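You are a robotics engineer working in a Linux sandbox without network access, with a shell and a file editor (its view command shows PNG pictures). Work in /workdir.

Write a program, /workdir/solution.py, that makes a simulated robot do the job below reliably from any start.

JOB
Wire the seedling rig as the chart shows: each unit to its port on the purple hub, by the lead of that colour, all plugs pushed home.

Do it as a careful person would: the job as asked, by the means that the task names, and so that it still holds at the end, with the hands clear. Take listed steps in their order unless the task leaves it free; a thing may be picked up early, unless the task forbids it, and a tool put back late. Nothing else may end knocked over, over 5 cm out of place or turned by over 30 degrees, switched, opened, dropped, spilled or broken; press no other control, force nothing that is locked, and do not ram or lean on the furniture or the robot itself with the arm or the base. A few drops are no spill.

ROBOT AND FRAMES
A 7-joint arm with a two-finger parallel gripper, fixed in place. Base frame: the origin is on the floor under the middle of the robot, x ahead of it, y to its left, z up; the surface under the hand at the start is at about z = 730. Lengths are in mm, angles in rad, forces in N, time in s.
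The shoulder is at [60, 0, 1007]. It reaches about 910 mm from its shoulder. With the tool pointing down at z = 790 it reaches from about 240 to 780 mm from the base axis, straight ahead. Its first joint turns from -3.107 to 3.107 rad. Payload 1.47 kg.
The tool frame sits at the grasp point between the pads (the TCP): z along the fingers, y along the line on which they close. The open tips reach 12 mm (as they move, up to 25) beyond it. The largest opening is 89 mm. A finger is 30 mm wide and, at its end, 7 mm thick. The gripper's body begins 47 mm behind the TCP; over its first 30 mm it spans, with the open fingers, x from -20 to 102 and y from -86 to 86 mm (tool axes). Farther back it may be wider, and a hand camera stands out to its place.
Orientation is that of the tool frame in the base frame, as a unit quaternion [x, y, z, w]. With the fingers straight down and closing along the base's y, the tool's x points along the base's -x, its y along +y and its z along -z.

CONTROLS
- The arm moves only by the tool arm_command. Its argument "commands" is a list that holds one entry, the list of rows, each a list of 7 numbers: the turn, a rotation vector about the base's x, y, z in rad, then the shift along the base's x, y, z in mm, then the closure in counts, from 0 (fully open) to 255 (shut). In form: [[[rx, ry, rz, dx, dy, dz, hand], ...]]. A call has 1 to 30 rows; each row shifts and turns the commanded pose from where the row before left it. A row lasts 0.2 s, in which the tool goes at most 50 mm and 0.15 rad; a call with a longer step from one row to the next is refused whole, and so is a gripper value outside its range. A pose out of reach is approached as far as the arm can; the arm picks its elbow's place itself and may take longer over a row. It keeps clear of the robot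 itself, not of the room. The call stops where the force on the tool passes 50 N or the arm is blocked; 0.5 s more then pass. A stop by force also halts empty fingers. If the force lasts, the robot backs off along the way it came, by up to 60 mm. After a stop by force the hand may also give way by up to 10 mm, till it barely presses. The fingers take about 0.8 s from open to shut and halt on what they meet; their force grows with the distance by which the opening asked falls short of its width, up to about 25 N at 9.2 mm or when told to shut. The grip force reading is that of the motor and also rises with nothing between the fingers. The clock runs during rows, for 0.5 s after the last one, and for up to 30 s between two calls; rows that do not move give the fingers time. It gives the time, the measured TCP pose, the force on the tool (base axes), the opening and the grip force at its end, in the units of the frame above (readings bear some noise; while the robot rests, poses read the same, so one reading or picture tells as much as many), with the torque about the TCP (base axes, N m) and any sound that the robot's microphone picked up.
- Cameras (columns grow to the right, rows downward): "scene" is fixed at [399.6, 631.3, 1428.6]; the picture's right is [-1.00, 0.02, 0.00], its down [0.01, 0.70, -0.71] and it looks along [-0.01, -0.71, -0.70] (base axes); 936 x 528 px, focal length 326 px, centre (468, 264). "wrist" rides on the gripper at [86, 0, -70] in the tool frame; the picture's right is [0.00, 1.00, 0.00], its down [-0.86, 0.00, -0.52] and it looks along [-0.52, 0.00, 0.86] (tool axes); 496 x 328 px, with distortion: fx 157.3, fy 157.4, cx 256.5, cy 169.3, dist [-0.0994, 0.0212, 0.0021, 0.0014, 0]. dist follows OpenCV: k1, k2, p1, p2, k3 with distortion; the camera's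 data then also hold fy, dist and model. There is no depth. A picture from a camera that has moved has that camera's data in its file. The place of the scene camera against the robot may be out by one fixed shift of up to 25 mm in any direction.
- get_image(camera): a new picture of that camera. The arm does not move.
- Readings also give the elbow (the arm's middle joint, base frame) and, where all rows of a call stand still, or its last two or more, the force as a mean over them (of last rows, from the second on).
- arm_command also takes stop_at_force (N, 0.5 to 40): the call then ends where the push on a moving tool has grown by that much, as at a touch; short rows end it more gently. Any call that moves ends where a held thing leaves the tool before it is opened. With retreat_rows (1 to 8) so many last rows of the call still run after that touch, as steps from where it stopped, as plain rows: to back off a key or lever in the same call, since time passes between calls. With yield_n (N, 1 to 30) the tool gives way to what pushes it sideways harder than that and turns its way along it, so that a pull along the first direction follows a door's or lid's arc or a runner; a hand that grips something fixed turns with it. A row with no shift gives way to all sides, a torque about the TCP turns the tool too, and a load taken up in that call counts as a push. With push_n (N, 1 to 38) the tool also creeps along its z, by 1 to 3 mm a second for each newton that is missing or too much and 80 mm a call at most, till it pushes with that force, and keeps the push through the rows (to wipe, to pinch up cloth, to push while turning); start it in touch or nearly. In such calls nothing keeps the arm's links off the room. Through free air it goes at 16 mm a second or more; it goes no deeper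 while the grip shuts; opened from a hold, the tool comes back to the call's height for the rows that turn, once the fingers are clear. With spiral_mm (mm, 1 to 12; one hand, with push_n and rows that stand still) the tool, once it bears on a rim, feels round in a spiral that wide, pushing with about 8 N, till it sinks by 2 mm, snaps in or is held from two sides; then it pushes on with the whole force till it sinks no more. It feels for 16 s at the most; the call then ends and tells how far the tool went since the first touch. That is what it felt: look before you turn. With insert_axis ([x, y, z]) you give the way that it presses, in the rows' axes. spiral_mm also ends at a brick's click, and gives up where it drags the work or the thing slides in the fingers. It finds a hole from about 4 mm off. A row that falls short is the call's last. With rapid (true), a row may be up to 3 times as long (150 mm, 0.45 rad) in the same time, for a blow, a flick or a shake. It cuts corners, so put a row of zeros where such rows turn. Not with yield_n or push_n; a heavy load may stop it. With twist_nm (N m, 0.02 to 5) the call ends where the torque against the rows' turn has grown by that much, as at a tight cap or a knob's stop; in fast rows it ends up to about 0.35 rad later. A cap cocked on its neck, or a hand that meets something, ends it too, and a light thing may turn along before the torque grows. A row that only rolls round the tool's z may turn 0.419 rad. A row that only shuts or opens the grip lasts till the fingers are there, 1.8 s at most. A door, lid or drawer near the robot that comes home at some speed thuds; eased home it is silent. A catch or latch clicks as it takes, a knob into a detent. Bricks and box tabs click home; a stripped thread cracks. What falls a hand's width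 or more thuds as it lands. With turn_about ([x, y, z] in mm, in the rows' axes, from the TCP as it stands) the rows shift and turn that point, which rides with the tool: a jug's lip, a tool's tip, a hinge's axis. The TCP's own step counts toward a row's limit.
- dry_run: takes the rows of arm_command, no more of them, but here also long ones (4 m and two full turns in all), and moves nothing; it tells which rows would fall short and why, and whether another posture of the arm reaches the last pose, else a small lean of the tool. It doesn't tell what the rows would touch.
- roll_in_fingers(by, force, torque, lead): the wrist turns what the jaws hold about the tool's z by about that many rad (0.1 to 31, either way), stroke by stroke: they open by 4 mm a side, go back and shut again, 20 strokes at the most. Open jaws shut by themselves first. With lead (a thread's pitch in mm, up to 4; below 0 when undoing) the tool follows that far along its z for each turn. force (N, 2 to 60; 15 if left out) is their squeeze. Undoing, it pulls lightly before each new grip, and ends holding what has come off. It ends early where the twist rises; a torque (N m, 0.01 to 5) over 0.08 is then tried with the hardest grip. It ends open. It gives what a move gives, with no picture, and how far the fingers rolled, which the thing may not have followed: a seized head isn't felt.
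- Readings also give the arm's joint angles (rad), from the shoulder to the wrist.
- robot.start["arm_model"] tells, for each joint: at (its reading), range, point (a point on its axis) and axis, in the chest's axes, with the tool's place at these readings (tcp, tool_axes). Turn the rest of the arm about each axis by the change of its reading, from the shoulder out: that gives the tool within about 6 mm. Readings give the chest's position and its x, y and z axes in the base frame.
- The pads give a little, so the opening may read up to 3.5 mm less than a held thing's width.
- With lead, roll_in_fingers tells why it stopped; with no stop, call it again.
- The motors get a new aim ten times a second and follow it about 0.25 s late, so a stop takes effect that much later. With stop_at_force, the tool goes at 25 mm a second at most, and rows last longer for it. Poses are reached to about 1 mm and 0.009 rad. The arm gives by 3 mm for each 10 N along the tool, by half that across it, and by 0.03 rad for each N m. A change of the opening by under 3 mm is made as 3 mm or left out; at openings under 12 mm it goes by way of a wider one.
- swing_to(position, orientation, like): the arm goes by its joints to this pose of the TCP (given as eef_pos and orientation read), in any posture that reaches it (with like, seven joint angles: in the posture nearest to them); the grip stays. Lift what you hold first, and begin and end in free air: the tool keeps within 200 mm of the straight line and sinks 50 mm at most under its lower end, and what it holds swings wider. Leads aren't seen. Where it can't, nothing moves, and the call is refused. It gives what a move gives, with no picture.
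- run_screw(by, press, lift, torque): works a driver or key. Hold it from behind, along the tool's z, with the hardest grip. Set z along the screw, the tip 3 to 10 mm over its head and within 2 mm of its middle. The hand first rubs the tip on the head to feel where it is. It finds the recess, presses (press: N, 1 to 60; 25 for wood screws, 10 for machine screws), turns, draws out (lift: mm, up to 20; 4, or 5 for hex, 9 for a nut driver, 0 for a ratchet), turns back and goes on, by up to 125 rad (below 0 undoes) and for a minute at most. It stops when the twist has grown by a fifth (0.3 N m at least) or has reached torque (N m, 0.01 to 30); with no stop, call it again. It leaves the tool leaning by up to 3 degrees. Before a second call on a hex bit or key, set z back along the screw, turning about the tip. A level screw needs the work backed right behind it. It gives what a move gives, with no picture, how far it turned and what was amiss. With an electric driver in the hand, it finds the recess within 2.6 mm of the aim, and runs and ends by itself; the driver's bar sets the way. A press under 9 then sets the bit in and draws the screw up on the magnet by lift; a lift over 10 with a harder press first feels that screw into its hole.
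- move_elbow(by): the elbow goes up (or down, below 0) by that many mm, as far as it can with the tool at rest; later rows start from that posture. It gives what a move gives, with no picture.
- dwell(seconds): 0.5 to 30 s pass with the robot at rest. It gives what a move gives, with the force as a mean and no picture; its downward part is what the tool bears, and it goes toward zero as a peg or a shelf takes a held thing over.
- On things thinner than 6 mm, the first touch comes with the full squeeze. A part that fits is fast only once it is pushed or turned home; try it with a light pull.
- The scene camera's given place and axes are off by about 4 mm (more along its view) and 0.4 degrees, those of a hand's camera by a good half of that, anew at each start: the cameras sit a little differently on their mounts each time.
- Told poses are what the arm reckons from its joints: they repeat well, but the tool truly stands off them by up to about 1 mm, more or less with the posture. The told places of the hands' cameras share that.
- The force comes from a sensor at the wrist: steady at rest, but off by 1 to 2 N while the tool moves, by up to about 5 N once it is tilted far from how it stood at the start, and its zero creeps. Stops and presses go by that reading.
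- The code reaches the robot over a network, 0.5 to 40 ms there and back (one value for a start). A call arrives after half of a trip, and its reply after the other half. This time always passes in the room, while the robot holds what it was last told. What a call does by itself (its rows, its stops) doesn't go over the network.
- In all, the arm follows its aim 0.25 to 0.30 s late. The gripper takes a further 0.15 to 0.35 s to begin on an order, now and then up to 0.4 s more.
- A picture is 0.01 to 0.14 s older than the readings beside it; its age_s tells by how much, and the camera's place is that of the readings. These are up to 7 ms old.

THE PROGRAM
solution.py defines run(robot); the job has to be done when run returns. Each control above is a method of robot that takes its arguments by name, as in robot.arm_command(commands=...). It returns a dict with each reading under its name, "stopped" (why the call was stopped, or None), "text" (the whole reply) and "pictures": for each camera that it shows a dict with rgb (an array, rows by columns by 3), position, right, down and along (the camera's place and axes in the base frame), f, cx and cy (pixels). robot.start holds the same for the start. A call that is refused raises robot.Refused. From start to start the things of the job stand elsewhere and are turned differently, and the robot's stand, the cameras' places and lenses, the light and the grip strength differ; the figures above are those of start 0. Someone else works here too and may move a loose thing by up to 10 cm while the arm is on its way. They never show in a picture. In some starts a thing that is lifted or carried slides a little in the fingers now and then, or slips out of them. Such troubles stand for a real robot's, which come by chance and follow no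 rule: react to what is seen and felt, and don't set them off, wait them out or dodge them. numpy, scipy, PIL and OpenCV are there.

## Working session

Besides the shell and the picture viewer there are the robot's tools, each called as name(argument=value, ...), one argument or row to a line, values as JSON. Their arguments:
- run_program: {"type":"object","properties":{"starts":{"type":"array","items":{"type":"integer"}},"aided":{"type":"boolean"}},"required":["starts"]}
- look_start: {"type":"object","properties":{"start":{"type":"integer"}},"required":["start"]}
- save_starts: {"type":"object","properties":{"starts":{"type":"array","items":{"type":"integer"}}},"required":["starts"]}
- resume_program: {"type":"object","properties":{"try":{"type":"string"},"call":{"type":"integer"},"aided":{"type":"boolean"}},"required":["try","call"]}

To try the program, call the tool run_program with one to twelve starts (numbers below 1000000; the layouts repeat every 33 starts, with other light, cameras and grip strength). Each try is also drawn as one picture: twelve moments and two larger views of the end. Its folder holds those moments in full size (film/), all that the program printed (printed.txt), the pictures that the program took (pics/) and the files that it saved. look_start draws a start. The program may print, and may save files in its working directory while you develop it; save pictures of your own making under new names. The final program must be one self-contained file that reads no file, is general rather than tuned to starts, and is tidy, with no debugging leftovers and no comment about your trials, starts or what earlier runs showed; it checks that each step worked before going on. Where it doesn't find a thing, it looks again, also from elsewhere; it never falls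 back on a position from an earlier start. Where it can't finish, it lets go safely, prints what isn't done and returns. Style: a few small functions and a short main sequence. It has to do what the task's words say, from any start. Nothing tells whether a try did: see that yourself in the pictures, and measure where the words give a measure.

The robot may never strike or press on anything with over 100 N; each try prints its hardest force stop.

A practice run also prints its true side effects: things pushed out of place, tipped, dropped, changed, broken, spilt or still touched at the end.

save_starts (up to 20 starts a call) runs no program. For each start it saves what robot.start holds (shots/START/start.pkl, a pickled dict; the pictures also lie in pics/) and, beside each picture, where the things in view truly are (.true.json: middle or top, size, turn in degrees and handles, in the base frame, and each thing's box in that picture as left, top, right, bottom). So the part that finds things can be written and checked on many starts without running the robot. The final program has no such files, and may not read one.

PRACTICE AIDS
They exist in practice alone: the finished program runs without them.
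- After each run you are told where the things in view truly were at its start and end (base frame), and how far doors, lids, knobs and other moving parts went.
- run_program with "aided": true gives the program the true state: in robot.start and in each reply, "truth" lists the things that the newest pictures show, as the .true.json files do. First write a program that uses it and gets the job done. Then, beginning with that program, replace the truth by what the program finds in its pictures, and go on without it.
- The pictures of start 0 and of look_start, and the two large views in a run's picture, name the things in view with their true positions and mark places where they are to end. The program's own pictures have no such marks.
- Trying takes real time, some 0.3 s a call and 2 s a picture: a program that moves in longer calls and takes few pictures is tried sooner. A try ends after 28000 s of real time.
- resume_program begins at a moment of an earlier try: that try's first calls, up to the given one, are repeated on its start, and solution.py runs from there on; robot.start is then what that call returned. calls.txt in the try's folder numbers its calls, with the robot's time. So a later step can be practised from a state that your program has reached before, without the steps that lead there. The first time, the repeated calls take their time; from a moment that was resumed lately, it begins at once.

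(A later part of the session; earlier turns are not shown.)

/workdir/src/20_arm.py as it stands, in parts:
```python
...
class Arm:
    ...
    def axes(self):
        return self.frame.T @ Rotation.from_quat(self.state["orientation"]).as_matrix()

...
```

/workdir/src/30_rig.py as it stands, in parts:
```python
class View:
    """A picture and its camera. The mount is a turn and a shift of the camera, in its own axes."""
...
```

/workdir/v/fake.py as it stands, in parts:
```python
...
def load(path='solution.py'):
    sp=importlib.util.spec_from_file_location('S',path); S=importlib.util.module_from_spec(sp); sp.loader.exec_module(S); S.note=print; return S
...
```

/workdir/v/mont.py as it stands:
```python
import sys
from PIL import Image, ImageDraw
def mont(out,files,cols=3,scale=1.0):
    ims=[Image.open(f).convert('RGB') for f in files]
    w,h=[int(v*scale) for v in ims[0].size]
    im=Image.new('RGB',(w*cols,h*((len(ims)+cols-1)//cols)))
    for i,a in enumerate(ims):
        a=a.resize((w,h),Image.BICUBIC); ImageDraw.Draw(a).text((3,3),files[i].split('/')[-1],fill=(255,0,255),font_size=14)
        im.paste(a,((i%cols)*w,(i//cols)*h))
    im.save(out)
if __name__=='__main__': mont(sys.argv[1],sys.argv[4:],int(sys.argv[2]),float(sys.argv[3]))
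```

```bash
cd /workdir && cat src/30_rig.py src/dev.py src/x_collect.py
```

```text
class View:
    """A picture and its camera. The mount is a turn and a shift of the camera, in its own axes."""

    def __init__(self, picture, origin, frame, mount):
        self.picture, self.rgb = picture, np.asarray(picture["rgb"], np.float32)
        axes = frame.T @ np.column_stack([picture[name] for name in ("right", "down", "along")])
        self.place = (np.array(picture["position"]) - origin) @ frame + axes @ mount[3:]
        self.axes = axes @ turn(mount[:3])

    def project(self, points):
        """The column and the row at which each point shows."""
        lens, seen = self.picture, (points - self.place) @ self.axes
        depth = np.maximum(seen[..., 2], 1e-3)
        x, y = np.clip(seen[..., 0] / depth, -9, 9), np.clip(seen[..., 1] / depth, -9, 9)
        k1, k2, p1, p2, k3 = lens.get("dist", np.zeros(5))
        r = x * x + y * y
        scale = 1 + r * (k1 + r * (k2 + r * k3))
        return (lens["cx"] + lens["f"] * (x * scale + 2 * p1 * x * y + p2 * (r + 2 * x * x)),
                lens["cy"] + lens.get("fy", lens["f"]) * (y * scale + 2 * p2 * x * y + p1 * (r + 2 * y * y)))

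    def sample(self, image, points):
        """What an image of this view holds at a two-way table of points."""
        columns, rows = self.project(points)
        return cv2.remap(image, columns.astype(np.float32), rows.astype(np.float32), cv2.INTER_LINEAR)


def grid(centre, half_x, half_y, pitch):
    x, y = (pitch * np.arange(-int(half / pitch), int(half / pitch) + 1) for half in (half_x, half_y))
    return np.stack(np.broadcast_arrays(x[:, None], y[None], 0.0), -1) + centre


def evenly(mask):
    return (mask / mask.sum()).astype(np.float32)


def spot_rig(view):
    """The (score, place, yaw) of the best match for the purple hub with its ports and the units behind."""
    points = grid([400, 100, DECK], 500, 700, 4)
    red, green, blue = np.moveaxis(np.log(view.sample(view.rgb, points) + 12), -1, 0)
    purple = np.clip((np.minimum(blue - green, 2 * (red - green)) - 0.05) / 0.2, 0, 1)
    light = (red + green + blue) / 3
    light = np.clip((light - cv2.GaussianBlur(light, (0, 0), 5)) / 0.4, -1, 1)
    best = (0.0, None, None)
    for yaw in np.radians(np.arange(-90, 120, 2)):
        x, y, _ = np.moveaxis(grid([0, 0, 0], 220, 220, 4) @ turn(yaw * UP), -1, 0)
        to_port = np.hypot(x, np.min([np.abs(y - port[1]) for port in PORTS.values()], 0))
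        units = (np.abs(x - 97) < 30) & (np.min([np.abs(y - unit[1]) for unit in UNITS.values()], 0) < 22)
        hub, inner, outer = ((np.abs(x + 9) < 27 + rim) & (np.abs(y) < 140 + rim) for rim in (0, 14, 32))
        hub, ports = hub & (to_port > 15), evenly(to_port < 11)
        score = (cv2.filter2D(purple, -1, evenly(hub) - evenly(outer & ~inner) - ports / 2)
                 + cv2.filter2D(light, -1, (ports - evenly(hub & (x > -12)) + evenly(units)) / 2))
        if score.max() > best[0]:
            best = (score.max(), points.reshape(-1, 3)[score.argmax()] - DECK * UP, yaw)
    return best


def find_rig(arm):
    """Put the arm's frame roughly on the rig."""
    first = [View(picture, arm.origin, arm.frame, arm.mount) for picture in arm.robot.start["pictures"].values()]
    score, place, yaw = max((spot_rig(view) for view in first), key=lambda match: match[0])
    for bearing in (0.4, 1.0, -0.3, 1.5):
        if score > 1.0:
            break
        score, place, yaw = spot_rig(look_at(arm, 400 * toward(bearing), 450, [bearing]))
    if score <= 1.0:
        raise Trouble("the rig was not found")
    arm.set_frame(arm.origin + place, yaw)


def spot_holes(view, radius):
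    """Each socket whose dark hole shows within a radius of its place, with the hole's pixel."""
    for socket in SOCKETS.values():
        points = grid(socket, radius + 12, radius + 12, 0.4)
        grey = np.log(view.sample(view.rgb, points).mean(2) + 8)
        dark = cv2.GaussianBlur(grey, (0, 0), 1.5 / 0.4)
        ring = np.min([np.roll(dark, (int(15 * np.cos(a)), int(15 * np.sin(a))), (0, 1))
                       for a in np.arange(8) * np.pi / 4], 0)
        depth = np.where(np.linalg.norm(points - socket, axis=2) < radius, ring - dark, 0)
        if depth.max() > 0.12:
            weight = np.maximum(depth - 0.6 * depth.max(), 0)
            yield socket, np.array(view.project(np.tensordot(weight, points, 2) / weight.sum()))


def measure_rig(arm):
    """Fit the rig's place and the hand camera's mount to the sockets, seen from all sides."""
    pictures = []
    for y, heading in ((0, 0.0), (90, 1.3), (90, 2.6), (-90, -1.3), (-90, -2.6)):
        try:
            pictures.append(look_at(arm, (45, y), 240, heading + np.array([0, -0.3, 0.3])).picture)
        except Trouble:
            continue
    origin, yaw = arm.origin, arm.chain.yaw

    def views(fit):
        return [View(picture, origin + fit[:3], turn((yaw + fit[3]) * UP), fit[4:]) for picture in pictures]

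    def misses(fit, holes):
        return np.concatenate([np.array(view.project(socket)) - pixel
                               for view, found in zip(views(fit), holes) for socket, pixel in found])

    fit, spread = np.zeros(10), np.array([30, 30, 3, 0.1, 0.01, 0.01, 0.01, 4, 4, 4])
    for radius in (12, 12, 5, 3):
        holes = [list(spot_holes(view, radius)) for view in views(fit)]
        if sum(map(len, holes)) < 12:
            raise Trouble("too few sockets show")
        fit = least_squares(lambda f: np.r_[misses(f, holes) / 0.3, f / spread], fit, loss="soft_l1", x_scale=spread).x
    note("calib", len(pictures), sum(map(len, holes)), np.round(fit, 4), np.percentile(np.abs(misses(fit, holes)), [50, 90]).round(2))  # DEV
    if np.median(np.abs(misses(fit, holes))) > 0.6:
        raise Trouble("the sockets don't fit the rig")
    arm.mount = fit[4:]
    arm.set_frame(origin + fit[:3], yaw + fit[3])


import pickle, time, traceback
LOG = []
T0 = time.time()
def note(*a):
    with open("log.txt", "a") as f:
        print(*a, file=f)
class Spy:
    def __init__(s, robot):
        s.r = robot; s.start = robot.start; s.Refused = robot.Refused; s.n = 0; s.truth = robot.start.get("truth"); s.last = robot.start
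    def __getattr__(s, name):
        def call(**k):
            s.n += 1
            try:
                r = getattr(s.r, name)(**k)
            except s.Refused as e:
                note(f"  #{s.n} {name} REFUSED", e); raise
            s.truth = r.get("truth", s.truth)
            if name == "get_image":
                LOG.append(dict(n=s.n, cam=k["camera"], pic=r["pictures"][k["camera"]], truth=r.get("truth"), state={a: b for a, b in s.last.items() if a not in ("pictures", "truth")}))
                note(f"  #{s.n} pic {k['camera']} {len(LOG)-1}")
            elif name != "dry_run":
                s.last = r
                opts = {a: b for a, b in k.items() if a not in ("commands", "position", "orientation", "like")}
                note(f"  #{s.n} {name[:5]}", len(k["commands"][0]) if "commands" in k else "", opts or "", "t", r["clock"], "real", round(time.time() - T0), r["eef_pos"], "F", r.get("mean force", r["ft_force"]), "w", r["grip_width"], "q", [round(v, 2) for v in r["joint angles"]], r.get("heard", ""), (r["stopped"] or "")[:110])
            return r
        return call
def dump(arm):
    pickle.dump(dict(log=LOG, origin=arm.origin, frame=arm.frame, mount=arm.mount), open("data.pkl", "wb"))
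def true_plugs(arm, colour=None):
    out = []
    for t in arm.robot.truth or []:
        if "plug" in t["name"] and (colour is None or t["name"].startswith(colour)):
            out.append((t["name"].split()[0], (np.array(t["centre"]) - arm.origin) @ arm.frame, wrap(np.radians(t["yaw"] + 90) - arm.chain.yaw), t["tilt"]))
    return out
def run(robot):
    arm = Arm(Spy(robot))
    try:
        arm.open_to(28)
        find_rig(arm); measure_rig(arm)
        note("frame", arm.origin, arm.chain.yaw)
        for y in (330, -330):
            look_at(arm, (-50, y))
            P = [p for p in true_plugs(arm) if p[1][1] * y > 0]
            for col, c, h, _ in P[::2]:
                if np.cos(h) > 0: h += np.pi
                opts = []
                for hd, lean in ((h, 1.047), (h, 0), (h + np.pi, 0), (h + np.pi, .4)):
                    low = pose_with(np.array([-12 * np.sign(lean), 0, 19]), c + 40 * UP, hd, lean)
                    f = best_posture(arm, aloft(low), steps([aloft(low), low]))
                    if f: break
                if f:
                    travel(arm, aloft(low), f[1]); arm.go(low); arm.look()
    except Exception:
        note(traceback.format_exc()); print("EXC")
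    dump(arm)
```

run_program(
  starts=[1,2,3,4],
  aided=true,
)

```text
start 1: the program ran to its end; ended at 60 s after 40 calls; force stops 0; side effects: none; picture: runs/009_start1/film.png
truly, at the start (base frame, mm): red lead middle [202.0, 557.0, 732.0]; red plug middle [186.0, 477.0, 736.0], turned 123.0 degrees; red plug middle [207.0, 446.0, 736.0], turned 123.0 degrees; yellow lead middle [535.0, 264.0, 738.0]; yellow plug middle [411.0, 278.0, 736.0], turned 102.0 degrees; yellow plug middle [419.0, 240.0, 736.0], turned 101.0 degrees; blue lead middle [689.0, 175.0, 732.0]; blue plug middle [634.0, 64.0, 736.0], turned 163.0 degrees; blue plug middle [671.0, 53.0, 736.0], turned 163.0 degrees; green lead middle [218.0, 610.0, 739.0]; green plug middle [123.0, 534.0, 736.0], turned 137.0 degrees; green plug middle [151.0, 509.0, 736.0], turned 137.0 degrees; black lead middle [112.0, 702.0, 732.0]; black plug middle [-9.0, 692.0, 736.0], turned 104.0 degrees; black plug middle [0.0, 656.0, 736.0], turned 104.0 degrees; white lead middle [589.0, 284.0, 732.0]
truly, at the end (base frame, mm): red lead middle [202.0, 557.0, 732.0]; red plug middle [186.0, 477.0, 736.0], turned 123.0 degrees; red plug middle [207.0, 446.0, 736.0], turned 123.0 degrees; yellow lead middle [535.0, 264.0, 738.0]; yellow plug middle [411.0, 278.0, 736.0], turned 102.0 degrees; yellow plug middle [419.0, 240.0, 736.0], turned 101.0 degrees; blue lead middle [689.0, 175.0, 732.0]; blue plug middle [634.0, 64.0, 736.0], turned 163.0 degrees; green lead middle [218.0, 610.0, 739.0]; green plug middle [123.0, 534.0, 736.0], turned 137.0 degrees; green plug middle [151.0, 509.0, 736.0], turned 137.0 degrees; black lead middle [112.0, 702.0, 732.0]; black plug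 middle [-9.0, 692.0, 736.0], turned 104.0 degrees; black plug middle [0.0, 656.0, 736.0], turned 104.0 degrees; white lead middle [589.0, 284.0, 732.0]; white plug middle [486.0, 220.0, 736.0], turned 126.0 degrees

start 2: the program ran to its end; ended at 40 s after 27 calls; force stops 0; side effects: none; picture: runs/009_start2/film.png
truly, at the start (base frame, mm): red lead middle [130.0, 551.0, 732.0]; red plug middle [49.0, 458.0, 736.0], turned 148.0 degrees; red plug middle [81.0, 438.0, 736.0], turned 148.0 degrees; yellow lead middle [456.0, 173.0, 734.0]; yellow plug middle [345.0, 193.0, 736.0], turned 137.0 degrees; yellow plug middle [373.0, 167.0, 736.0], turned 137.0 degrees; blue lead middle [770.0, 132.0, 732.0]; blue plug middle [648.0, 115.0, 736.0], turned 107.0 degrees; blue plug middle [659.0, 78.0, 736.0], turned 107.0 degrees; green lead middle [62.0, 607.0, 732.0]; green plug middle [-42.0, 541.0, 736.0], turned 131.0 degrees; green plug middle [-17.0, 512.0, 736.0], turned 131.0 degrees; black lead middle [85.0, 726.0, 732.0]; black plug middle [-35.0, 711.0, 736.0], turned 106.0 degrees; black plug middle [-25.0, 675.0, 736.0], turned 106.0 degrees; white lead middle [530.0, 132.0, 732.0]
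truly, at the end (base frame, mm): red lead middle [130.0, 551.0, 732.0]; red plug middle [49.0, 458.0, 736.0], turned 148.0 degrees; red plug middle [81.0, 438.0, 736.0], turned 148.0 degrees; yellow lead middle [456.0, 173.0, 734.0]; yellow plug middle [345.0, 193.0, 736.0], turned 137.0 degrees; yellow plug middle [373.0, 167.0, 736.0], turned 137.0 degrees; blue lead middle [770.0, 132.0, 732.0]; blue plug middle [648.0, 115.0, 736.0], turned 107.0 degrees; blue plug middle [659.0, 78.0, 736.0], turned 107.0 degrees; green lead middle [62.0, 607.0, 732.0]; green plug middle [-42.0, 541.0, 736.0], turned 131.0 degrees; green plug middle [-17.0, 512.0, 736.0], turned 131.0 degrees; black lead middle [85.0, 726.0, 732.0]; black plug middle [-35.0, 711.0, 736.0], turned 106.0 degrees; black plug middle [-25.0, 675.0, 736.0], turned 106.0 degrees; white lead middle [530.0, 132.0, 732.0]
EXC

start 3: the program ran to its end; ended at 70 s after 46 calls; force stops 0; side effects: none; picture: runs/009_start3/film.png
truly, at the start (base frame, mm): red lead middle [240.0, 573.0, 733.0]; red plug middle [174.0, 473.0, 736.0], turned 158.0 degrees; red plug middle [206.0, 452.0, 736.0], turned 156.0 degrees; yellow lead middle [618.0, 121.0, 732.0]; yellow plug middle [498.0, 96.0, 736.0], turned 111.0 degrees; yellow plug middle [511.0, 60.0, 736.0], turned 111.0 degrees; blue lead middle [826.0, 28.0, 734.0]; blue plug middle [701.0, 8.0, 736.0], turned 106.0 degrees; blue plug middle [719.0, -25.0, 736.0], turned 103.0 degrees; green lead middle [162.0, 574.0, 734.0]; green plug middle [54.0, 509.0, 736.0], turned 128.0 degrees; green plug middle [81.0, 485.0, 736.0], turned 129.0 degrees; black lead middle [127.0, 708.0, 732.0]; black plug middle [58.0, 608.0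, 736.0], turned 155.0 degrees; black plug middle [93.0, 591.0, 736.0], turned 155.0 degrees; white lead middle [739.0, 4.0, 732.0]
truly, at the end (base frame, mm): red lead middle [240.0, 573.0, 733.0]; red plug middle [174.0, 473.0, 736.0], turned 158.0 degrees; red plug middle [206.0, 452.0, 736.0], turned 156.0 degrees; yellow lead middle [618.0, 121.0, 732.0]; yellow plug middle [498.0, 96.0, 736.0], turned 111.0 degrees; yellow plug middle [511.0, 60.0, 736.0], turned 111.0 degrees; blue lead middle [826.0, 28.0, 734.0]; blue plug middle [701.0, 8.0, 736.0], turned 106.0 degrees; blue plug middle [719.0, -25.0, 736.0], turned 103.0 degrees; green lead middle [162.0, 574.0, 734.0]; green plug middle [54.0, 509.0, 736.0], turned 128.0 degrees; green plug middle [81.0, 485.0, 736.0], turned 129.0 degrees; black lead middle [127.0, 708.0, 732.0]; black plug middle [58.0, 608.0, 736.0], turned 155.0 degrees; black plug middle [93.0, 591.0, 736.0], turned 155.0 degrees; white lead middle [739.0, 4.0, 732.0]

start 4: the program ran to its end; ended at 26 s after 15 calls; force stops 0; side effects: none; picture: runs/009_start4/film.png
truly, at the start (base frame, mm): red lead middle [202.0, 539.0, 732.0]; red plug middle [96.0, 481.0, 736.0], turned 120.0 degrees; red plug middle [114.0, 449.0, 736.0], turned 120.0 degrees; yellow lead middle [583.0, 65.0, 732.0]; yellow plug middle [460.0, 61.0, 736.0], turned 101.0 degrees; yellow plug middle [467.0, 24.0, 736.0], turned 101.0 degrees; blue lead middle [740.0, -9.0, 732.0]; blue plug middle [619.0, -37.0, 736.0], turned 112.0 degrees; blue plug middle [633.0, -72.0, 736.0], turned 112.0 degrees; green lead middle [198.0, 654.0, 732.0]; green plug middle [103.0, 576.0, 736.0], turned 139.0 degrees; green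 plug middle [132.0, 551.0, 736.0], turned 139.0 degrees; black lead middle [148.0, 719.0, 732.0]; black plug middle [51.0, 647.0, 736.0], turned 136.0 degrees; black plug middle [78.0, 620.0, 736.0], turned 136.0 degrees; white lead middle [717.0, 218.0, 732.0]
truly, at the end (base frame, mm): red lead middle [202.0, 539.0, 732.0]; red plug middle [96.0, 481.0, 736.0], turned 120.0 degrees; red plug middle [114.0, 449.0, 736.0], turned 120.0 degrees; yellow lead middle [583.0, 65.0, 732.0]; yellow plug middle [460.0, 61.0, 736.0], turned 101.0 degrees; yellow plug middle [467.0, 24.0, 736.0], turned 101.0 degrees; green lead middle [198.0, 654.0, 732.0]; green plug middle [103.0, 576.0, 736.0], turned 139.0 degrees; green plug middle [132.0, 551.0, 736.0], turned 139.0 degrees; black lead middle [148.0, 719.0, 732.0]; black plug middle [51.0, 647.0, 736.0], turned 136.0 degrees; black plug middle [78.0, 620.0, 736.0], turned 136.0 degrees; white lead middle [717.0, 218.0, 732.0]; white plug middle [622.0, 144.0, 736.0], turned 137.0 degrees; white plug middle [650.0, 118.0, 736.0], turned 137.0 degrees; wiring chart middle [630.0, 512.0, 863.0], turned -54.0 degrees
EXC
```

```bash
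cd /workdir; for s in 1 2 3 4; do echo == $s; ls runs/009_start$s; grep -v '^  #' runs/009_start$s/log.txt; tail -n 3 runs/009_start$s/log.txt | cut -c1-220; done; cut -c1-200 runs/009_start1/log.txt | head -50
```

```text
== 1
calls.txt
data.pkl
film
film.png
log.txt
pics
printed.txt
solution.py
calib 4 36 [ 4.8084e+00 -6.2080e-01 -1.0796e+00  1.9100e-02 -4.0000e-04 -1.3000e-03
 -3.3000e-03  7.8310e-01 -5.7900e-02 -2.3086e+00] [0.11 0.2 ]
frame [400.80841765 451.3792019  728.92037007] 0.787064760832259
  #38 arm_c 2  t 58.5 real 35 [636.9, 74.1, 888.6] F [0.5, 0.0, 0.1] w 28.3 q [0.58, 1.14, -0.36, 0.79, -0.5, 1.9, 2.17]  
  #39 arm_c 3  t 59.6 real 35 [636.9, 74.2, 796.1] F [0.4, -0.1, 0.3] w 28.3 q [0.56, 1.29, -0.34, 0.76, -0.46, 1.81, 2.27]  
  #40 pic wrist 10
== 2
calls.txt
data.pkl
film
film.png
log.txt
pics
printed.txt
solution.py
calib 5 45 [-7.4220e-01  5.8230e-01  2.2360e-01  1.5400e-02  1.6000e-03  4.9000e-03
  5.1000e-03 -1.8799e+00  5.7140e-01  3.3720e-01] [0.08 0.28]
frame [331.25783583 380.582322   730.22363941] 0.7833686023962261
Traceback (most recent call last):
  File "solution.py", line 520, in run
    travel(arm, aloft(low), f[1]); arm.go(low); arm.look()
    ~~~~~~^^^^^^^^^^^^^^^^^^^^^^^
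  File "solution.py", line 332, in travel
    raise Trouble("the arm found no way there")
<run_path>.Trouble: the arm found no way there

    raise Trouble("the arm found no way there")
<run_path>.Trouble: the arm found no way there

== 3
calls.txt
data.pkl
film
film.png
log.txt
pics
printed.txt
solution.py
calib 5 46 [ 1.0047e+00  1.2959e+00  1.0735e+00  2.2200e-02 -2.7000e-03  5.0000e-04
 -7.5000e-03 -8.1460e-01 -1.0367e+00  2.8715e+00] [0.15 0.42]
frame [437.00474736 345.29590634 731.07353179] 0.7901850624687999
  #44 arm_c 2  t 69.3 real 41 [701.2, 7.8, 891.3] F [0.0, 0.0, 0.5] w 27.9 q [0.33, 0.7, -0.46, 1.33, 0.32, 1.18, 2.7]  
  #45 arm_c 3  t 70.4 real 41 [701.3, 7.8, 795.0] F [0.4, 0.0, 0.1] w 27.9 q [0.32, 0.82, -0.42, 1.41, 0.37, 0.98, 2.67]  
  #46 pic wrist 11
== 4
calls.txt
data.pkl
film
film.png
log.txt
pics
printed.txt
solution.py
calib 5 14 [-5.12090e+00  2.70590e+00  1.51960e+00  1.45000e-02 -1.25000e-02
  1.08200e-01 -1.10000e-03 -2.64965e+01 -2.38570e+00  2.29030e+00] [0.61 1.92]
Traceback (most recent call last):
  File "solution.py", line 507, in run
    find_rig(arm); measure_rig(arm)
                   ~~~~~~~~~~~^^^^^
  File "solution.py", line 464, in measure_rig
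    raise Trouble("the sockets don't fit the rig")
<run_path>.Trouble: the sockets don't fit the rig

    raise Trouble("the sockets don't fit the rig")
<run_path>.Trouble: the sockets don't fit the rig

  #1 arm_c 1  t 1.6 real 1 [209.4, 484.1, 1003.3] F [0.04, 0.02, 0.0] w 28.3 q [1.26, 0.1, 0.01, 1.81, -0.0, 1.23, -1.87]  
  #2 swing   t 6.0 real 6 [398.5, 429.2, 892.5] F [0.0, 0.2, -0.1] w 28.3 q [0.86, 0.17, 0.03, 2.16, 0.1, 0.52, -0.25]  
  #3 pic wrist 0
  #4 swing   t 7.7 real 8 [377.9, 488.2, 892.4] F [0.0, 0.5, 0.1] w 28.3 q [0.82, 0.33, 0.12, 1.92, 0.27, 0.72, -1.02]  
  #5 pic wrist 1
  #6 swing   t 9.7 real 9 [427.4, 543.6, 893.2] F [0.0, 0.2, -0.2] w 28.3 q [0.85, 0.96, 0.07, 0.81, 0.18, 1.55, -2.19]  
  #7 pic wrist 2
  #8 arm_c 2  t 10.8 real 10 [427.4, 542.8, 952.6] F [0.1, 0.0, -0.4] w 28.3 q [0.86, 1.14, 0.09, 0.32, 0.17, 1.85, -2.12]  
  #9 swing   t 17.3 real 13 [430.6, 432.8, 952.5] F [-0.1, 0.0, -0.2] w 28.3 q [0.9, 0.96, 0.32, 0.68, 2.58, -1.45, -1.79]  
  #10 arm_c 2  t 18.2 real 13 [431.6, 432.3, 893.5] F [0.0, -0.1, 0.6] w 28.3 q [0.87, 0.92, 0.32, 0.93, 2.57, -1.27, -1.7]  
  #11 pic wrist 3
calib 4 36 [ 4.8084e+00 -6.2080e-01 -1.0796e+00  1.9100e-02 -4.0000e-04 -1.3000e-03
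 -3.3000e-03  7.8310e-01 -5.7900e-02 -2.3086e+00] [0.11 0.2 ]
frame [400.80841765 451.3792019  728.92037007] 0.787064760832259
  #12 swing   t 22.6 real 16 [175.3, 605.2, 891.4] F [0.4, 0.0, -0.1] w 28.3 q [1.32, 0.46, -0.01, 1.71, 0.36, 0.85, -1.27]  
  #13 pic wrist 4
  #14 arm_c 2  t 23.6 real 17 [175.3, 604.9, 951.2] F [0.0, 0.4, -0.3] w 28.3 q [1.31, 0.39, -0.01, 1.63, 0.32, 0.99, -1.22]  
  #15 swing   t 25.7 real 18 [194.9, 482.8, 948.8] F [0.4, 0.0, -0.5] w 28.3 q [1.02, 1.02, 0.08, 0.74, 0.5, 2.28, -2.48]  
  #16 arm_c 2  t 26.7 real 18 [194.9, 482.7, 889.2] F [0.1, 0.3, -0.2] w 28.3 q [1.02, 1.05, 0.08, 0.85, 0.46, 2.16, -2.56]  
  #17 arm_c 3  t 27.8 real 19 [194.6, 482.5, 795.6] F [0.1, 0.3, -0.3] w 28.3 q [1.04, 1.19, 0.04, 0.87, 0.44, 2.03, -2.65]  
  #18 pic wrist 5
  #19 arm_c 3  t 28.9 real 20 [194.5, 482.0, 889.1] F [0.2, -0.1, -0.2] w 28.3 q [1.02, 1.04, 0.09, 0.87, 0.45, 2.15, -2.56]  
  #20 swing   t 31.1 real 21 [122.9, 533.5, 888.3] F [0.3, -0.1, -0.2] w 28.3 q [1.35, 0.3, 0.11, 1.89, -0.04, 0.95, -2.48]  
  #21 arm_c 3  t 32.2 real 21 [122.7, 534.2, 795.2] F [0.2, 0.3, 0.2] w 28.3 q [1.34, 0.46, 0.12, 1.96, -0.08, 0.72, -2.45]  
  #22 pic wrist 6
  #23 arm_c 3  t 33.4 real 22 [123.1, 533.8, 889.0] F [0.0, 0.1, 0.2] w 28.3 q [1.31, 0.3, 0.16, 1.89, -0.06, 0.95, -2.46]  
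  #24 swing   t 35.2 real 23 [-8.7, 692.0, 887.7] F [0.3, 0.2, -0.1] w 28.3 q [1.65, 0.95, 0.04, 0.85, -0.04, 1.35, -1.7]  
  #25 arm_c 3  t 36.5 real 24 [-9.3, 692.1, 794.5] F [0.4, -0.1, -0.7] w 28.3 q [1.67, 1.02, 0.01, 0.99, -0.01, 1.13, -1.71]  
  #26 pic wrist 7
  #27 arm_c 3  t 38.6 real 25 [-8.9, 692.0, 886.4] F [0.2, 0.0, 0.0] w 28.3 q [1.66, 0.95, 0.03, 0.85, -0.03, 1.34, -1.71]  
  #28 swing   t 41.7 real 26 [555.8, 140.2, 891.5] F [0.1, 0.0, -0.2] w 28.3 q [0.26, 0.1, -0.02, 2.24, 0.3, 0.56, -0.78]  
  #29 pic wrist 8
  #30 arm_c 2  t 42.6 real 28 [555.2, 140.8, 950.6] F [-0.3, -0.1, -0.4] w 28.3 q [0.26, 0.0, -0.03, 2.17, 0.24, 0.73, -0.72]  
  #31 swing   t 45.6 real 29 [421.2, 280.7, 948.4] F [0.3, 0.1, 0.0] w 28.3 q [0.23, 0.96, 0.53, 0.94, 0.08, 2.27, -2.55]  
  #32 arm_c 2  t 46.5 real 29 [421.4, 280.4, 888.8] F [0.1, 0.1, 0.0] w 28.3 q [0.22, 1.01, 0.52, 1.02, 0.04, 2.14, -2.6]  
  #33 arm_c 3  t 48.4 real 30 [420.6, 280.3, 795.5] F [0.1, 0.0, 0.0] w 28.3 q [0.26, 1.13, 0.45, 1.06, 0.0, 1.99, -2.67]  
  #34 pic wrist 9
  #35 arm_c 3  t 50.4 real 31 [420.5, 280.3, 888.2] F [0.4, 0.0, 0.1] w 28.3 q [0.23, 1.0, 0.49, 1.04, 0.05, 2.14, -2.61]  
  #36 arm_c 2  t 51.3 real 32 [420.2, 279.9, 947.8] F [0.3, 0.1, -0.1] w 28.3 q [0.23, 0.95, 0.52, 0.96, 0.09, 2.25, -2.56]  
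  #37 swing   t 57.2 real 34 [637.4, 74.3, 949.6] F [0.4, 0.0, -0.5] w 28.3 q [0.58, 1.11, -0.38, 0.67, -0.53, 2.0, 2.08]  
  #38 arm_c 2  t 58.5 real 35 [636.9, 74.1, 888.6] F [0.5, 0.0, 0.1] w 28.3 q [0.58, 1.14, -0.36, 0.79, -0.5, 1.9, 2.17]  
  #39 arm_c 3  t 59.6 real 35 [636.9, 74.2, 796.1] F [0.4, -0.1, 0.3] w 28.3 q [0.56, 1.29, -0.34, 0.76, -0.46, 1.81, 2.27]  
  #40 pic wrist 10
```

```bash
cd /workdir && ls runs/009_start4/pics | head -20; cut -c1-200 runs/009_start4/log.txt | head -20; python v/mont.py v/a.png 3 1 runs/009_start4/pics/*wrist.png; tail -n 12 runs/009_start2/log.txt | cut -c1-200
```

```text
000_scene.json
000_scene.png
000_wrist.json
000_wrist.png
004_wrist.json
004_wrist.png
006_wrist.json
006_wrist.png
008_wrist.json
008_wrist.png
013_wrist.json
013_wrist.png
018_wrist.json
018_wrist.png
  #1 arm_c 1  t 1.6 real 1 [487.1, -14.8, 1023.5] F [0.02, 0.0, 0.0] w 27.6 q [1.47, -0.68, -1.17, 2.02, -0.63, 1.45, -2.65]  
  #2 swing   t 6.3 real 6 [431.7, 261.9, 892.0] F [0.0, -0.2, -0.2] w 27.6 q [0.58, -0.09, -0.01, 2.45, 0.31, 0.54, -0.82]  
  #3 pic wrist 0
  #4 swing   t 7.8 real 8 [407.7, 318.5, 892.3] F [-0.1, -0.1, -0.3] w 27.6 q [0.63, 0.04, 0.02, 2.27, 0.41, 0.76, -1.48]  
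  #5 pic wrist 1
  #6 swing   t 9.8 real 9 [452.7, 377.1, 892.5] F [0.0, -0.2, 0.4] w 27.6 q [0.56, 0.5, 0.15, 1.57, 0.12, 1.31, -2.48]  
  #7 pic wrist 2
  #8 arm_c 4  t 11.2 real 10 [451.9, 377.3, 1011.8] F [-0.2, -0.1, -0.3] w 27.6 q [0.59, 0.45, 0.12, 1.31, 0.14, 1.62, -2.44]  
  #9 swing   t 15.8 real 12 [469.6, 284.8, 1012.7] F [0.0, -0.1, 0.1] w 27.6 q [0.57, 0.54, 0.32, 1.22, 2.67, -1.35, -1.75]  
  #10 arm_c 4  t 17.2 real 13 [470.4, 284.4, 892.8] F [0.0, 0.2, 0.0] w 27.6 q [0.6, 0.59, 0.26, 1.49, 2.63, -1.04, -1.61]  
  #11 pic wrist 3
  #12 arm_c 4  t 18.6 real 14 [469.9, 284.3, 1013.1] F [-0.1, -0.2, -0.2] w 27.6 q [0.56, 0.54, 0.35, 1.22, 2.66, -1.35, -1.74]  
  #13 swing   t 24.9 real 17 [518.5, 318.9, 1012.8] F [0.0, 0.2, -0.2] w 27.6 q [0.75, 0.43, -0.05, 1.33, -0.23, 1.55, 2.19]  
  #14 arm_c 4  t 26.3 real 18 [518.9, 318.6, 892.8] F [-0.1, 0.1, 0.3] w 27.6 q [0.74, 0.49, -0.05, 1.58, -0.24, 1.25, 2.25]  
  #15 pic wrist 4
calib 5 14 [-5.12090e+00  2.70590e+00  1.51960e+00  1.45000e-02 -1.25000e-02
  1.08200e-01 -1.10000e-03 -2.64965e+01 -2.38570e+00  2.29030e+00] [0.61 1.92]
Traceback (most recent call last):
  File "solution.py", line 507, in run
    find_rig(arm); measure_rig(arm)
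Traceback (most recent call last):
  File "solution.py", line 520, in run
    travel(arm, aloft(low), f[1]); arm.go(low); arm.look()
    ~~~~~~^^^^^^^^^^^^^^^^^^^^^^^
  File "solution.py", line 332, in travel
    raise Trouble("the arm found no way there")
<run_path>.Trouble: the arm found no way there
```

View /workdir/v/a.png

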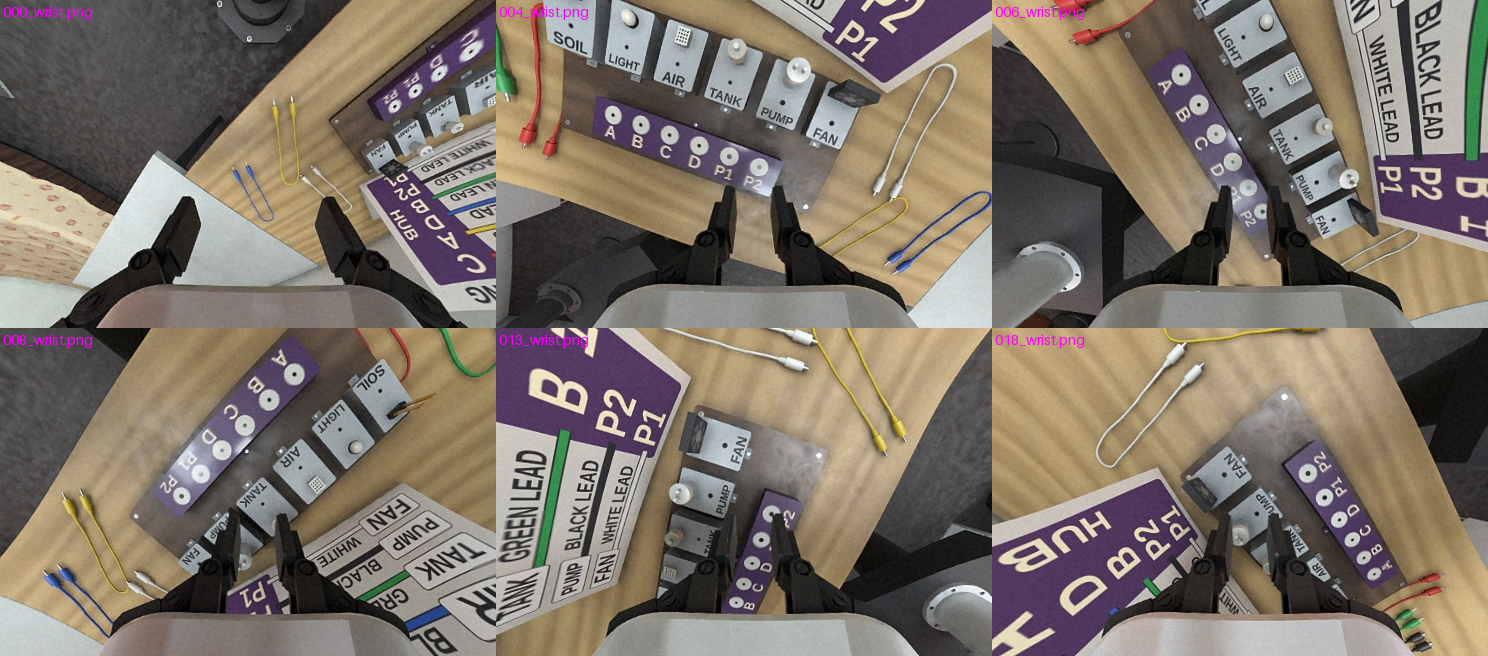

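```bash
cd /workdir && cat > v/show.py <<'E'
import pickle,sys,cv2,numpy as np
run=sys.argv[1]; idx=[int(a) for a in sys.argv[3:]]; cols=int(sys.argv[2])
D=pickle.load(open(f'/workdir/runs/{run}/data.pkl','rb'))
ims=[]
for i in idx or range(len(D['log'])):
    im=np.ascontiguousarray(D['log'][i]['pic']['rgb'][...,::-1]).astype(np.uint8)
    if im.shape[1]!=496: im=cv2.resize(im,(496,328))
    cv2.putText(im,f"{i} #{D['log'][i]['n']}",(3,14),0,0.5,(255,0,255),1); ims.append(im)
while len(ims)%cols: ims.append(np.zeros_like(ims[0]))
cv2.imwrite('/workdir/v/a.png',np.vstack([np.hstack(ims[i:i+cols]) for i in range(0,len(ims),cols)]))
E
python v/show.py 009_start1 3 4 5 6 7 8 9 10 0 2
```

```text
(no output)
```

View /workdir/v/a.png

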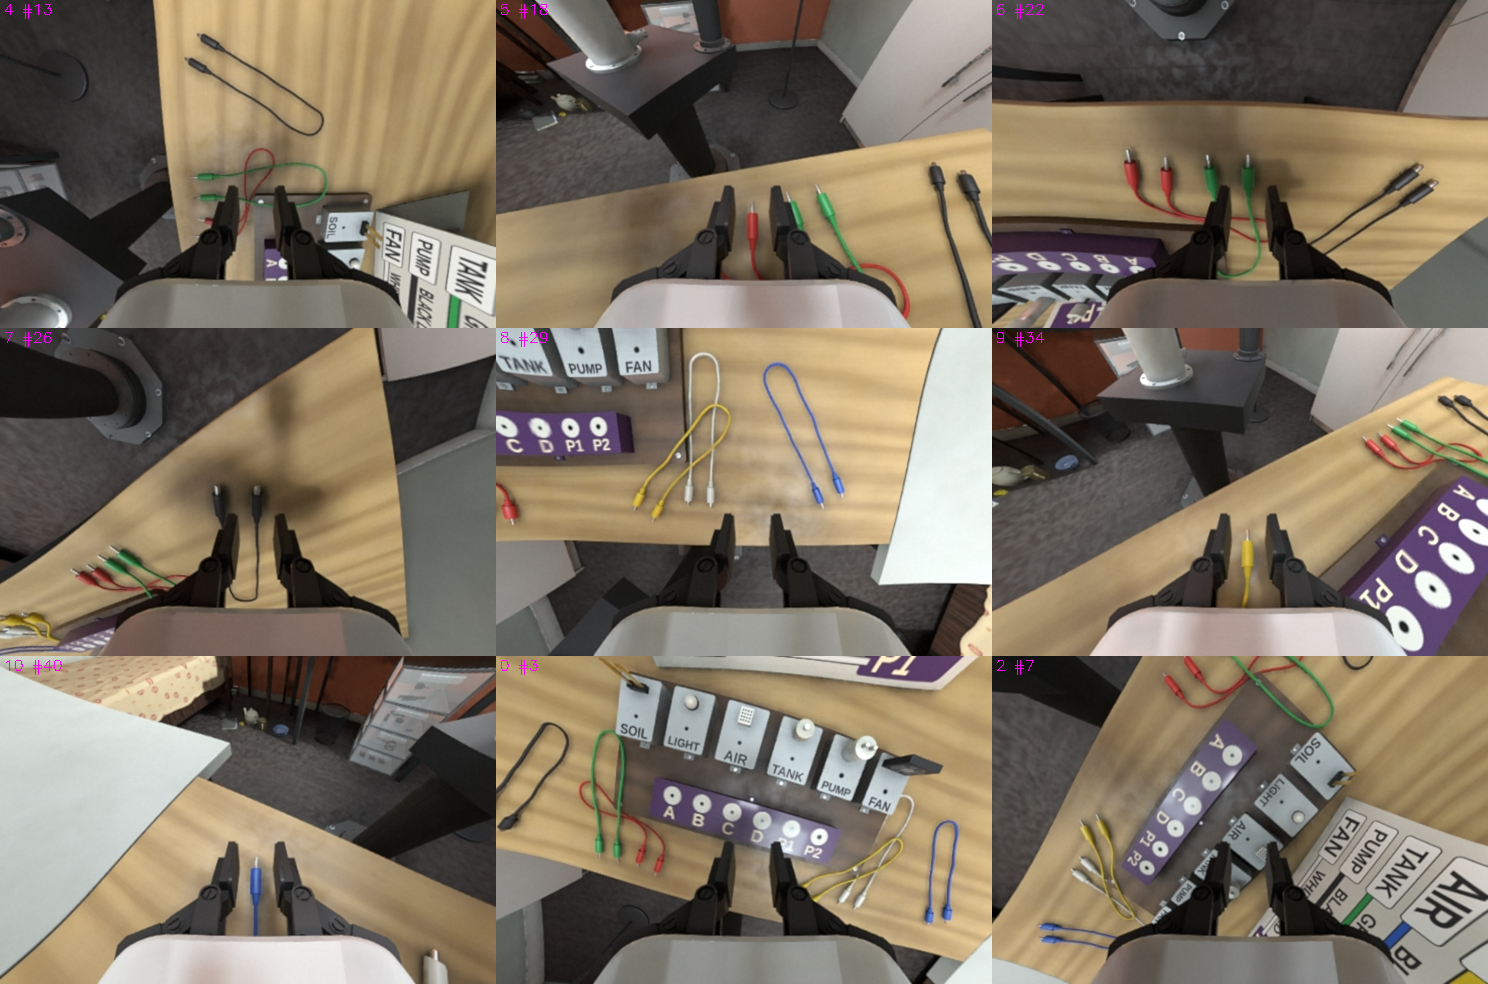

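```bash
cd /workdir && cat > v/tri.py <<'E'
import pickle,sys,cv2,numpy as np
exec(open('/workdir/src/10_head.py').read()); exec(open('/workdir/src/30_rig.py').read())
def ray(v,px):
    p=v.picture
    K=np.array([[p['f'],0,p['cx']],[0,p.get('fy',p['f']),p['cy']],[0,0,1]])
    n=cv2.undistortPoints(np.array([[px]],float),K,np.array(p.get('dist',np.zeros(5)),float))[0,0]
    d=v.axes@np.r_[n,1]; return v.place,d/np.linalg.norm(d)
def tri(rays):
    A=sum(np.eye(3)-np.outer(d,d) for o,d in rays); b=sum((np.eye(3)-np.outer(d,d))@o for o,d in rays)
    x=np.linalg.solve(A,b); return x.round(1),[round(np.linalg.norm(np.cross(x-o,d)),1) for o,d in rays]
if __name__=='__main__':
    D=pickle.load(open('/workdir/runs/009_start1/data.pkl','rb'))
    V=[View(l['pic'],D['origin'],D['frame'],D['mount']) for l in D['log']]
    print(tri([ray(V[8],(380,255)),ray(V[10],(231,88))]))
E
python v/tri.py; python v/mont.py v/a.png 2 1 shots/1/pics/000_scene.png shots/0/pics/000_scene.png 2>&1 | tail -1; ls shots/1/pics
```

```text
(array([-299.3, -591.9,    2.2]), [np.float64(0.9), np.float64(0.9)])
000_scene.json
000_scene.png
000_scene.true.json
000_wrist.json
000_wrist.png
000_wrist.true.json
```

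View /workdir/v/a.png

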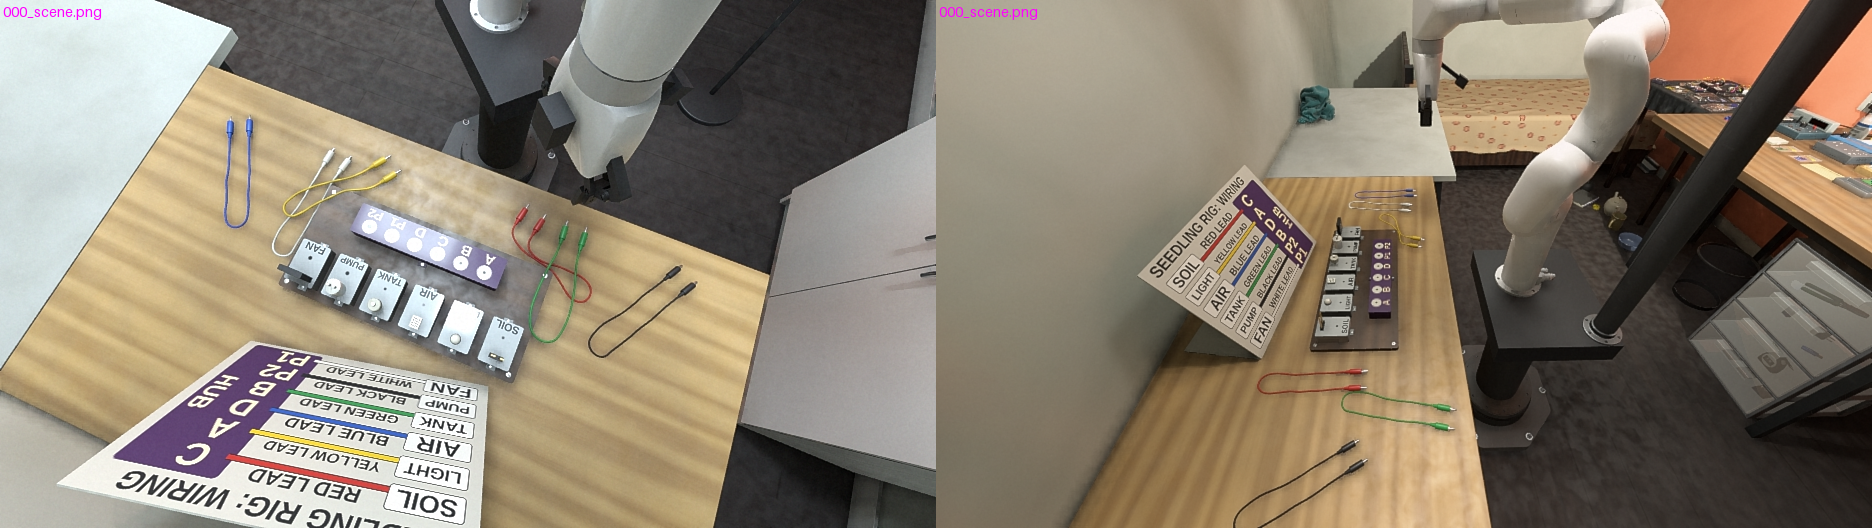

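```bash
cd /workdir && cat > v/cols.py <<'E'
import pickle,sys,cv2,json,glob,numpy as np
exec(open('/workdir/src/10_head.py').read()); exec(open('/workdir/src/30_rig.py').read())
hubs=pickle.load(open('v/hubs.pkl','rb'))
print(type(hubs), list(hubs.items())[:2] if isinstance(hubs,dict) else hubs[:2])
t=json.load(open('shots/1/pics/000_wrist.true.json')); print(t[:3] if isinstance(t,list) else t)
D=pickle.load(open('/workdir/runs/009_start1/data.pkl','rb')); print([x for x in D['log'][5]['truth']][:4]); print(D['log'][5]['state'].keys())
E
python v/cols.py; cat v/fake.py
```

```text
<class 'dict'> [(0, (array([448., -20., 770.]), np.float64(-0.03490658503988659))), (1, (array([396., 452., 770.]), np.float64(0.767944870877505)))]
{'time_s': 0.0, 'things': [{'name': 'red lead', 'centre': [202.0, 557.0, 732.0], 'corners': [[226.0, 459.0, 736.0], [239.0, 470.0, 735.0], [180.0, 638.0, 732.0], [154.0, 628.0, 732.0]], 'top_z': 736.0, 'box': [245, 93, 333, 138]}, {'name': 'red plug', 'centre': [186.0, 477.0, 736.0], 'size': [12.0, 12.0, 50.0], 'yaw': 123.0, 'tilt': 90, 'foot_top_z': [730.0, 742.0], 'box': [246, 101, 261, 122]}, {'name': 'red plug', 'centre': [207.0, 446.0, 736.0], 'size': [12.0, 12.0, 50.0], 'yaw': 123.0, 'tilt': 90, 'foot_top_z': [730.0, 742.0], 'box': [232, 112, 246, 132]}, {'name': 'yellow lead', 'centre': [535.0, 264.0, 738.0], 'corners': [[442.0, 245.0, 736.0], [616.0, 250.0, 732.0], [615.0, 280.0, 735.0], [434.0, 282.0, 736.0]], 'top_z': 745.0}, {'name': 'yellow plug', 'centre': [411.0, 278.0, 736.0], 'size': [12.0, 12.0, 50.0], 'yaw': 102.0, 'tilt': 90, 'foot_top_z': [730.0, 742.0], 'box': [180, 188, 188, 195]}, {'name': 'yellow plug', 'centre': [419.0, 240.0, 736.0], 'size': [12.0, 12.0, 50.0], 'yaw': 101.0, 'tilt': 90, 'foot_top_z': [730.0, 742.0], 'box':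 [169, 190, 178, 204]}, {'name': 'blue lead', 'centre': [689.0, 175.0, 732.0], 'corners': [[641.0, 86.0, 736.0], [678.0, 75.0, 736.0], [727.0, 251.0, 732.0], [701.0, 261.0, 732.0]], 'top_z': 736.0}, {'name': 'blue plug', 'centre': [634.0, 64.0, 736.0], 'size': [12.0, 12.0, 50.0], 'yaw': 163.0, 'tilt': 90, 'foot_top_z': [730.0, 742.0], 'box': [140, 236, 153, 241]}, {'name': 'blue plug', 'centre': [671.0, 53.0, 736.0], 'size': [12.0, 12.0, 50.0], 'yaw': 163.0, 'tilt': 90, 'foot_top_z': [730.0, 742.0], 'box': [141, 242, 153, 246]}, {'name': 'green lead', 'centre': [218.0, 610.0, 739.0], 'corners': [[139.0, 551.0, 736.0], [166.0, 525.0, 736.0], [285.0, 651.0, 744.0], [254.0, 682.0, 733.0]], 'top_z': 748.0, 'box': [277, 88, 341, 157]}, {'name': 'green plug', 'centre': [123.0, 534.0, 736.0], 'size': [12.0, 12.0, 50.0], 'yaw': 137.0, 'tilt': 90, 'foot_top_z': [730.0, 742.0], 'box': [274, 68, 293, 89]}, {'name': 'green plug', 'centre': [151.0, 509.0, 736.0], 'size': [12.0, 12.0, 50.0], 'yaw': 137.0, 'tilt': 90, 'foot_top_z': [730.0, 742.0], 'box': [260, 84, 279, 104]}, {'name': 'black lead', 'centre': [112.0, 702.0, 732.0], 'corners': [[21.0, 660.0, 736.0], [199.0, 709.0, 732.0], [192.0, 737.0, 732.0], [12.0, 697.0, 736.0]], 'top_z': 736.0, 'box': [347, 10, 391, 123]}, {'name': 'black plug', 'centre': [-9.0, 692.0, 736.0], 'size': [12.0, 12.0, 46.0], 'yaw': 104.0, 'tilt': 90, 'foot_top_z': [730.0, 742.0], 'box': [380, -1, 390, 13]}, {'name': 'black plug', 'centre': [0.0, 656.0, 736.0], 'size': [12.0, 12.0, 46.0], 'yaw': 104.0, 'tilt': 90, 'foot_top_z': [730.0, 742.0], 'box': [356, -2, 367, 19]}, {'name': 'white lead', 'centre': [589.0, 284.0, 732.0], 'corners': [[526.0, 206.0, 736.0], [663.0, 329.0, 732.0], [644.0, 352.0, 732.0], [503.0, 232.0, 736.0]], 'top_z': 736.0}]}
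[{'name': 'red lead', 'centre': [202.0, 557.0, 732.0], 'corners': [[226.0, 459.0, 736.0], [239.0, 470.0, 735.0], [180.0, 638.0, 732.0], [154.0, 628.0, 732.0]], 'top_z': 736.0}, {'name': 'red plug', 'centre': [186.0, 477.0, 736.0], 'size': [12.0, 12.0, 50.0], 'yaw': 123.0, 'tilt': 90, 'foot_top_z': [730.0, 742.0]}, {'name': 'red plug', 'centre': [207.0, 446.0, 736.0], 'size': [12.0, 12.0, 50.0], 'yaw': 123.0, 'tilt': 90, 'foot_top_z': [730.0, 742.0]}, {'name': 'yellow lead', 'centre': [535.0, 264.0, 738.0], 'corners': [[442.0, 245.0, 736.0], [616.0, 250.0, 732.0], [615.0, 280.0, 735.0], [434.0, 282.0, 736.0]], 'top_z': 745.0}]
dict_keys(['stopped', 'text', 'clock', 'eef_pos', 'orientation', 'ft_force', 'moment', 'grip_width', 'grip_force', 'joint angles', 'elbow', "joints allow a turn about the tool's z of", 'chest position', 'chest axes'])
import pickle, numpy as np, importlib.util, sys
from scipy.spatial.transform import Rotation
def load(path='solution.py'):
    sp=importlib.util.spec_from_file_location('S',path); S=importlib.util.module_from_spec(sp); sp.loader.exec_module(S); S.note=print; return S
class Fake:
    "kinematics-only stand-in for planning tests"
    class Refused(Exception): pass
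    def __init__(s,S,start):
        s.start=pickle.load(open(f'shots/{start}/start.pkl','rb')); s.S=S; s.ch=S.Chain(s.start,np.zeros(3),np.eye(3)); s.q=np.array(s.start['joint angles']); s.w=89; s.n=0
    def rep(s):
        p,R=s.ch.forward(s.q[None])[:2]
        return {'eef_pos':p[0].tolist(),'orientation':Rotation.from_matrix(R[0]).as_quat().tolist(),'joint angles':s.q.tolist(),'stopped':None,'grip_width':s.w,'ft_force':[0,0,0],'clock':0}
    def swing_to(s,position,orientation,like): s.n+=1; s.q=np.array(like); return s.rep()
    def arm_command(s,commands,**k):
        s.n+=1
        p,R=[x[0] for x in s.ch.forward(s.q[None])[:2]]
        for r in commands[0]:
            p=p+r[3:6]; R=s.S.turn(r[:3])@R; s.w=89*(1-r[6]/255)
            s.q=s.ch.approach(s.q[None],np.array([*p,np.arctan2(R[0,1],-R[1,1]),np.arctan2(R[2,0],-R[2,2])]),4)[0][0]
        return s.rep()
    def get_image(s,camera): return {'pictures':s.start['pictures']}
```

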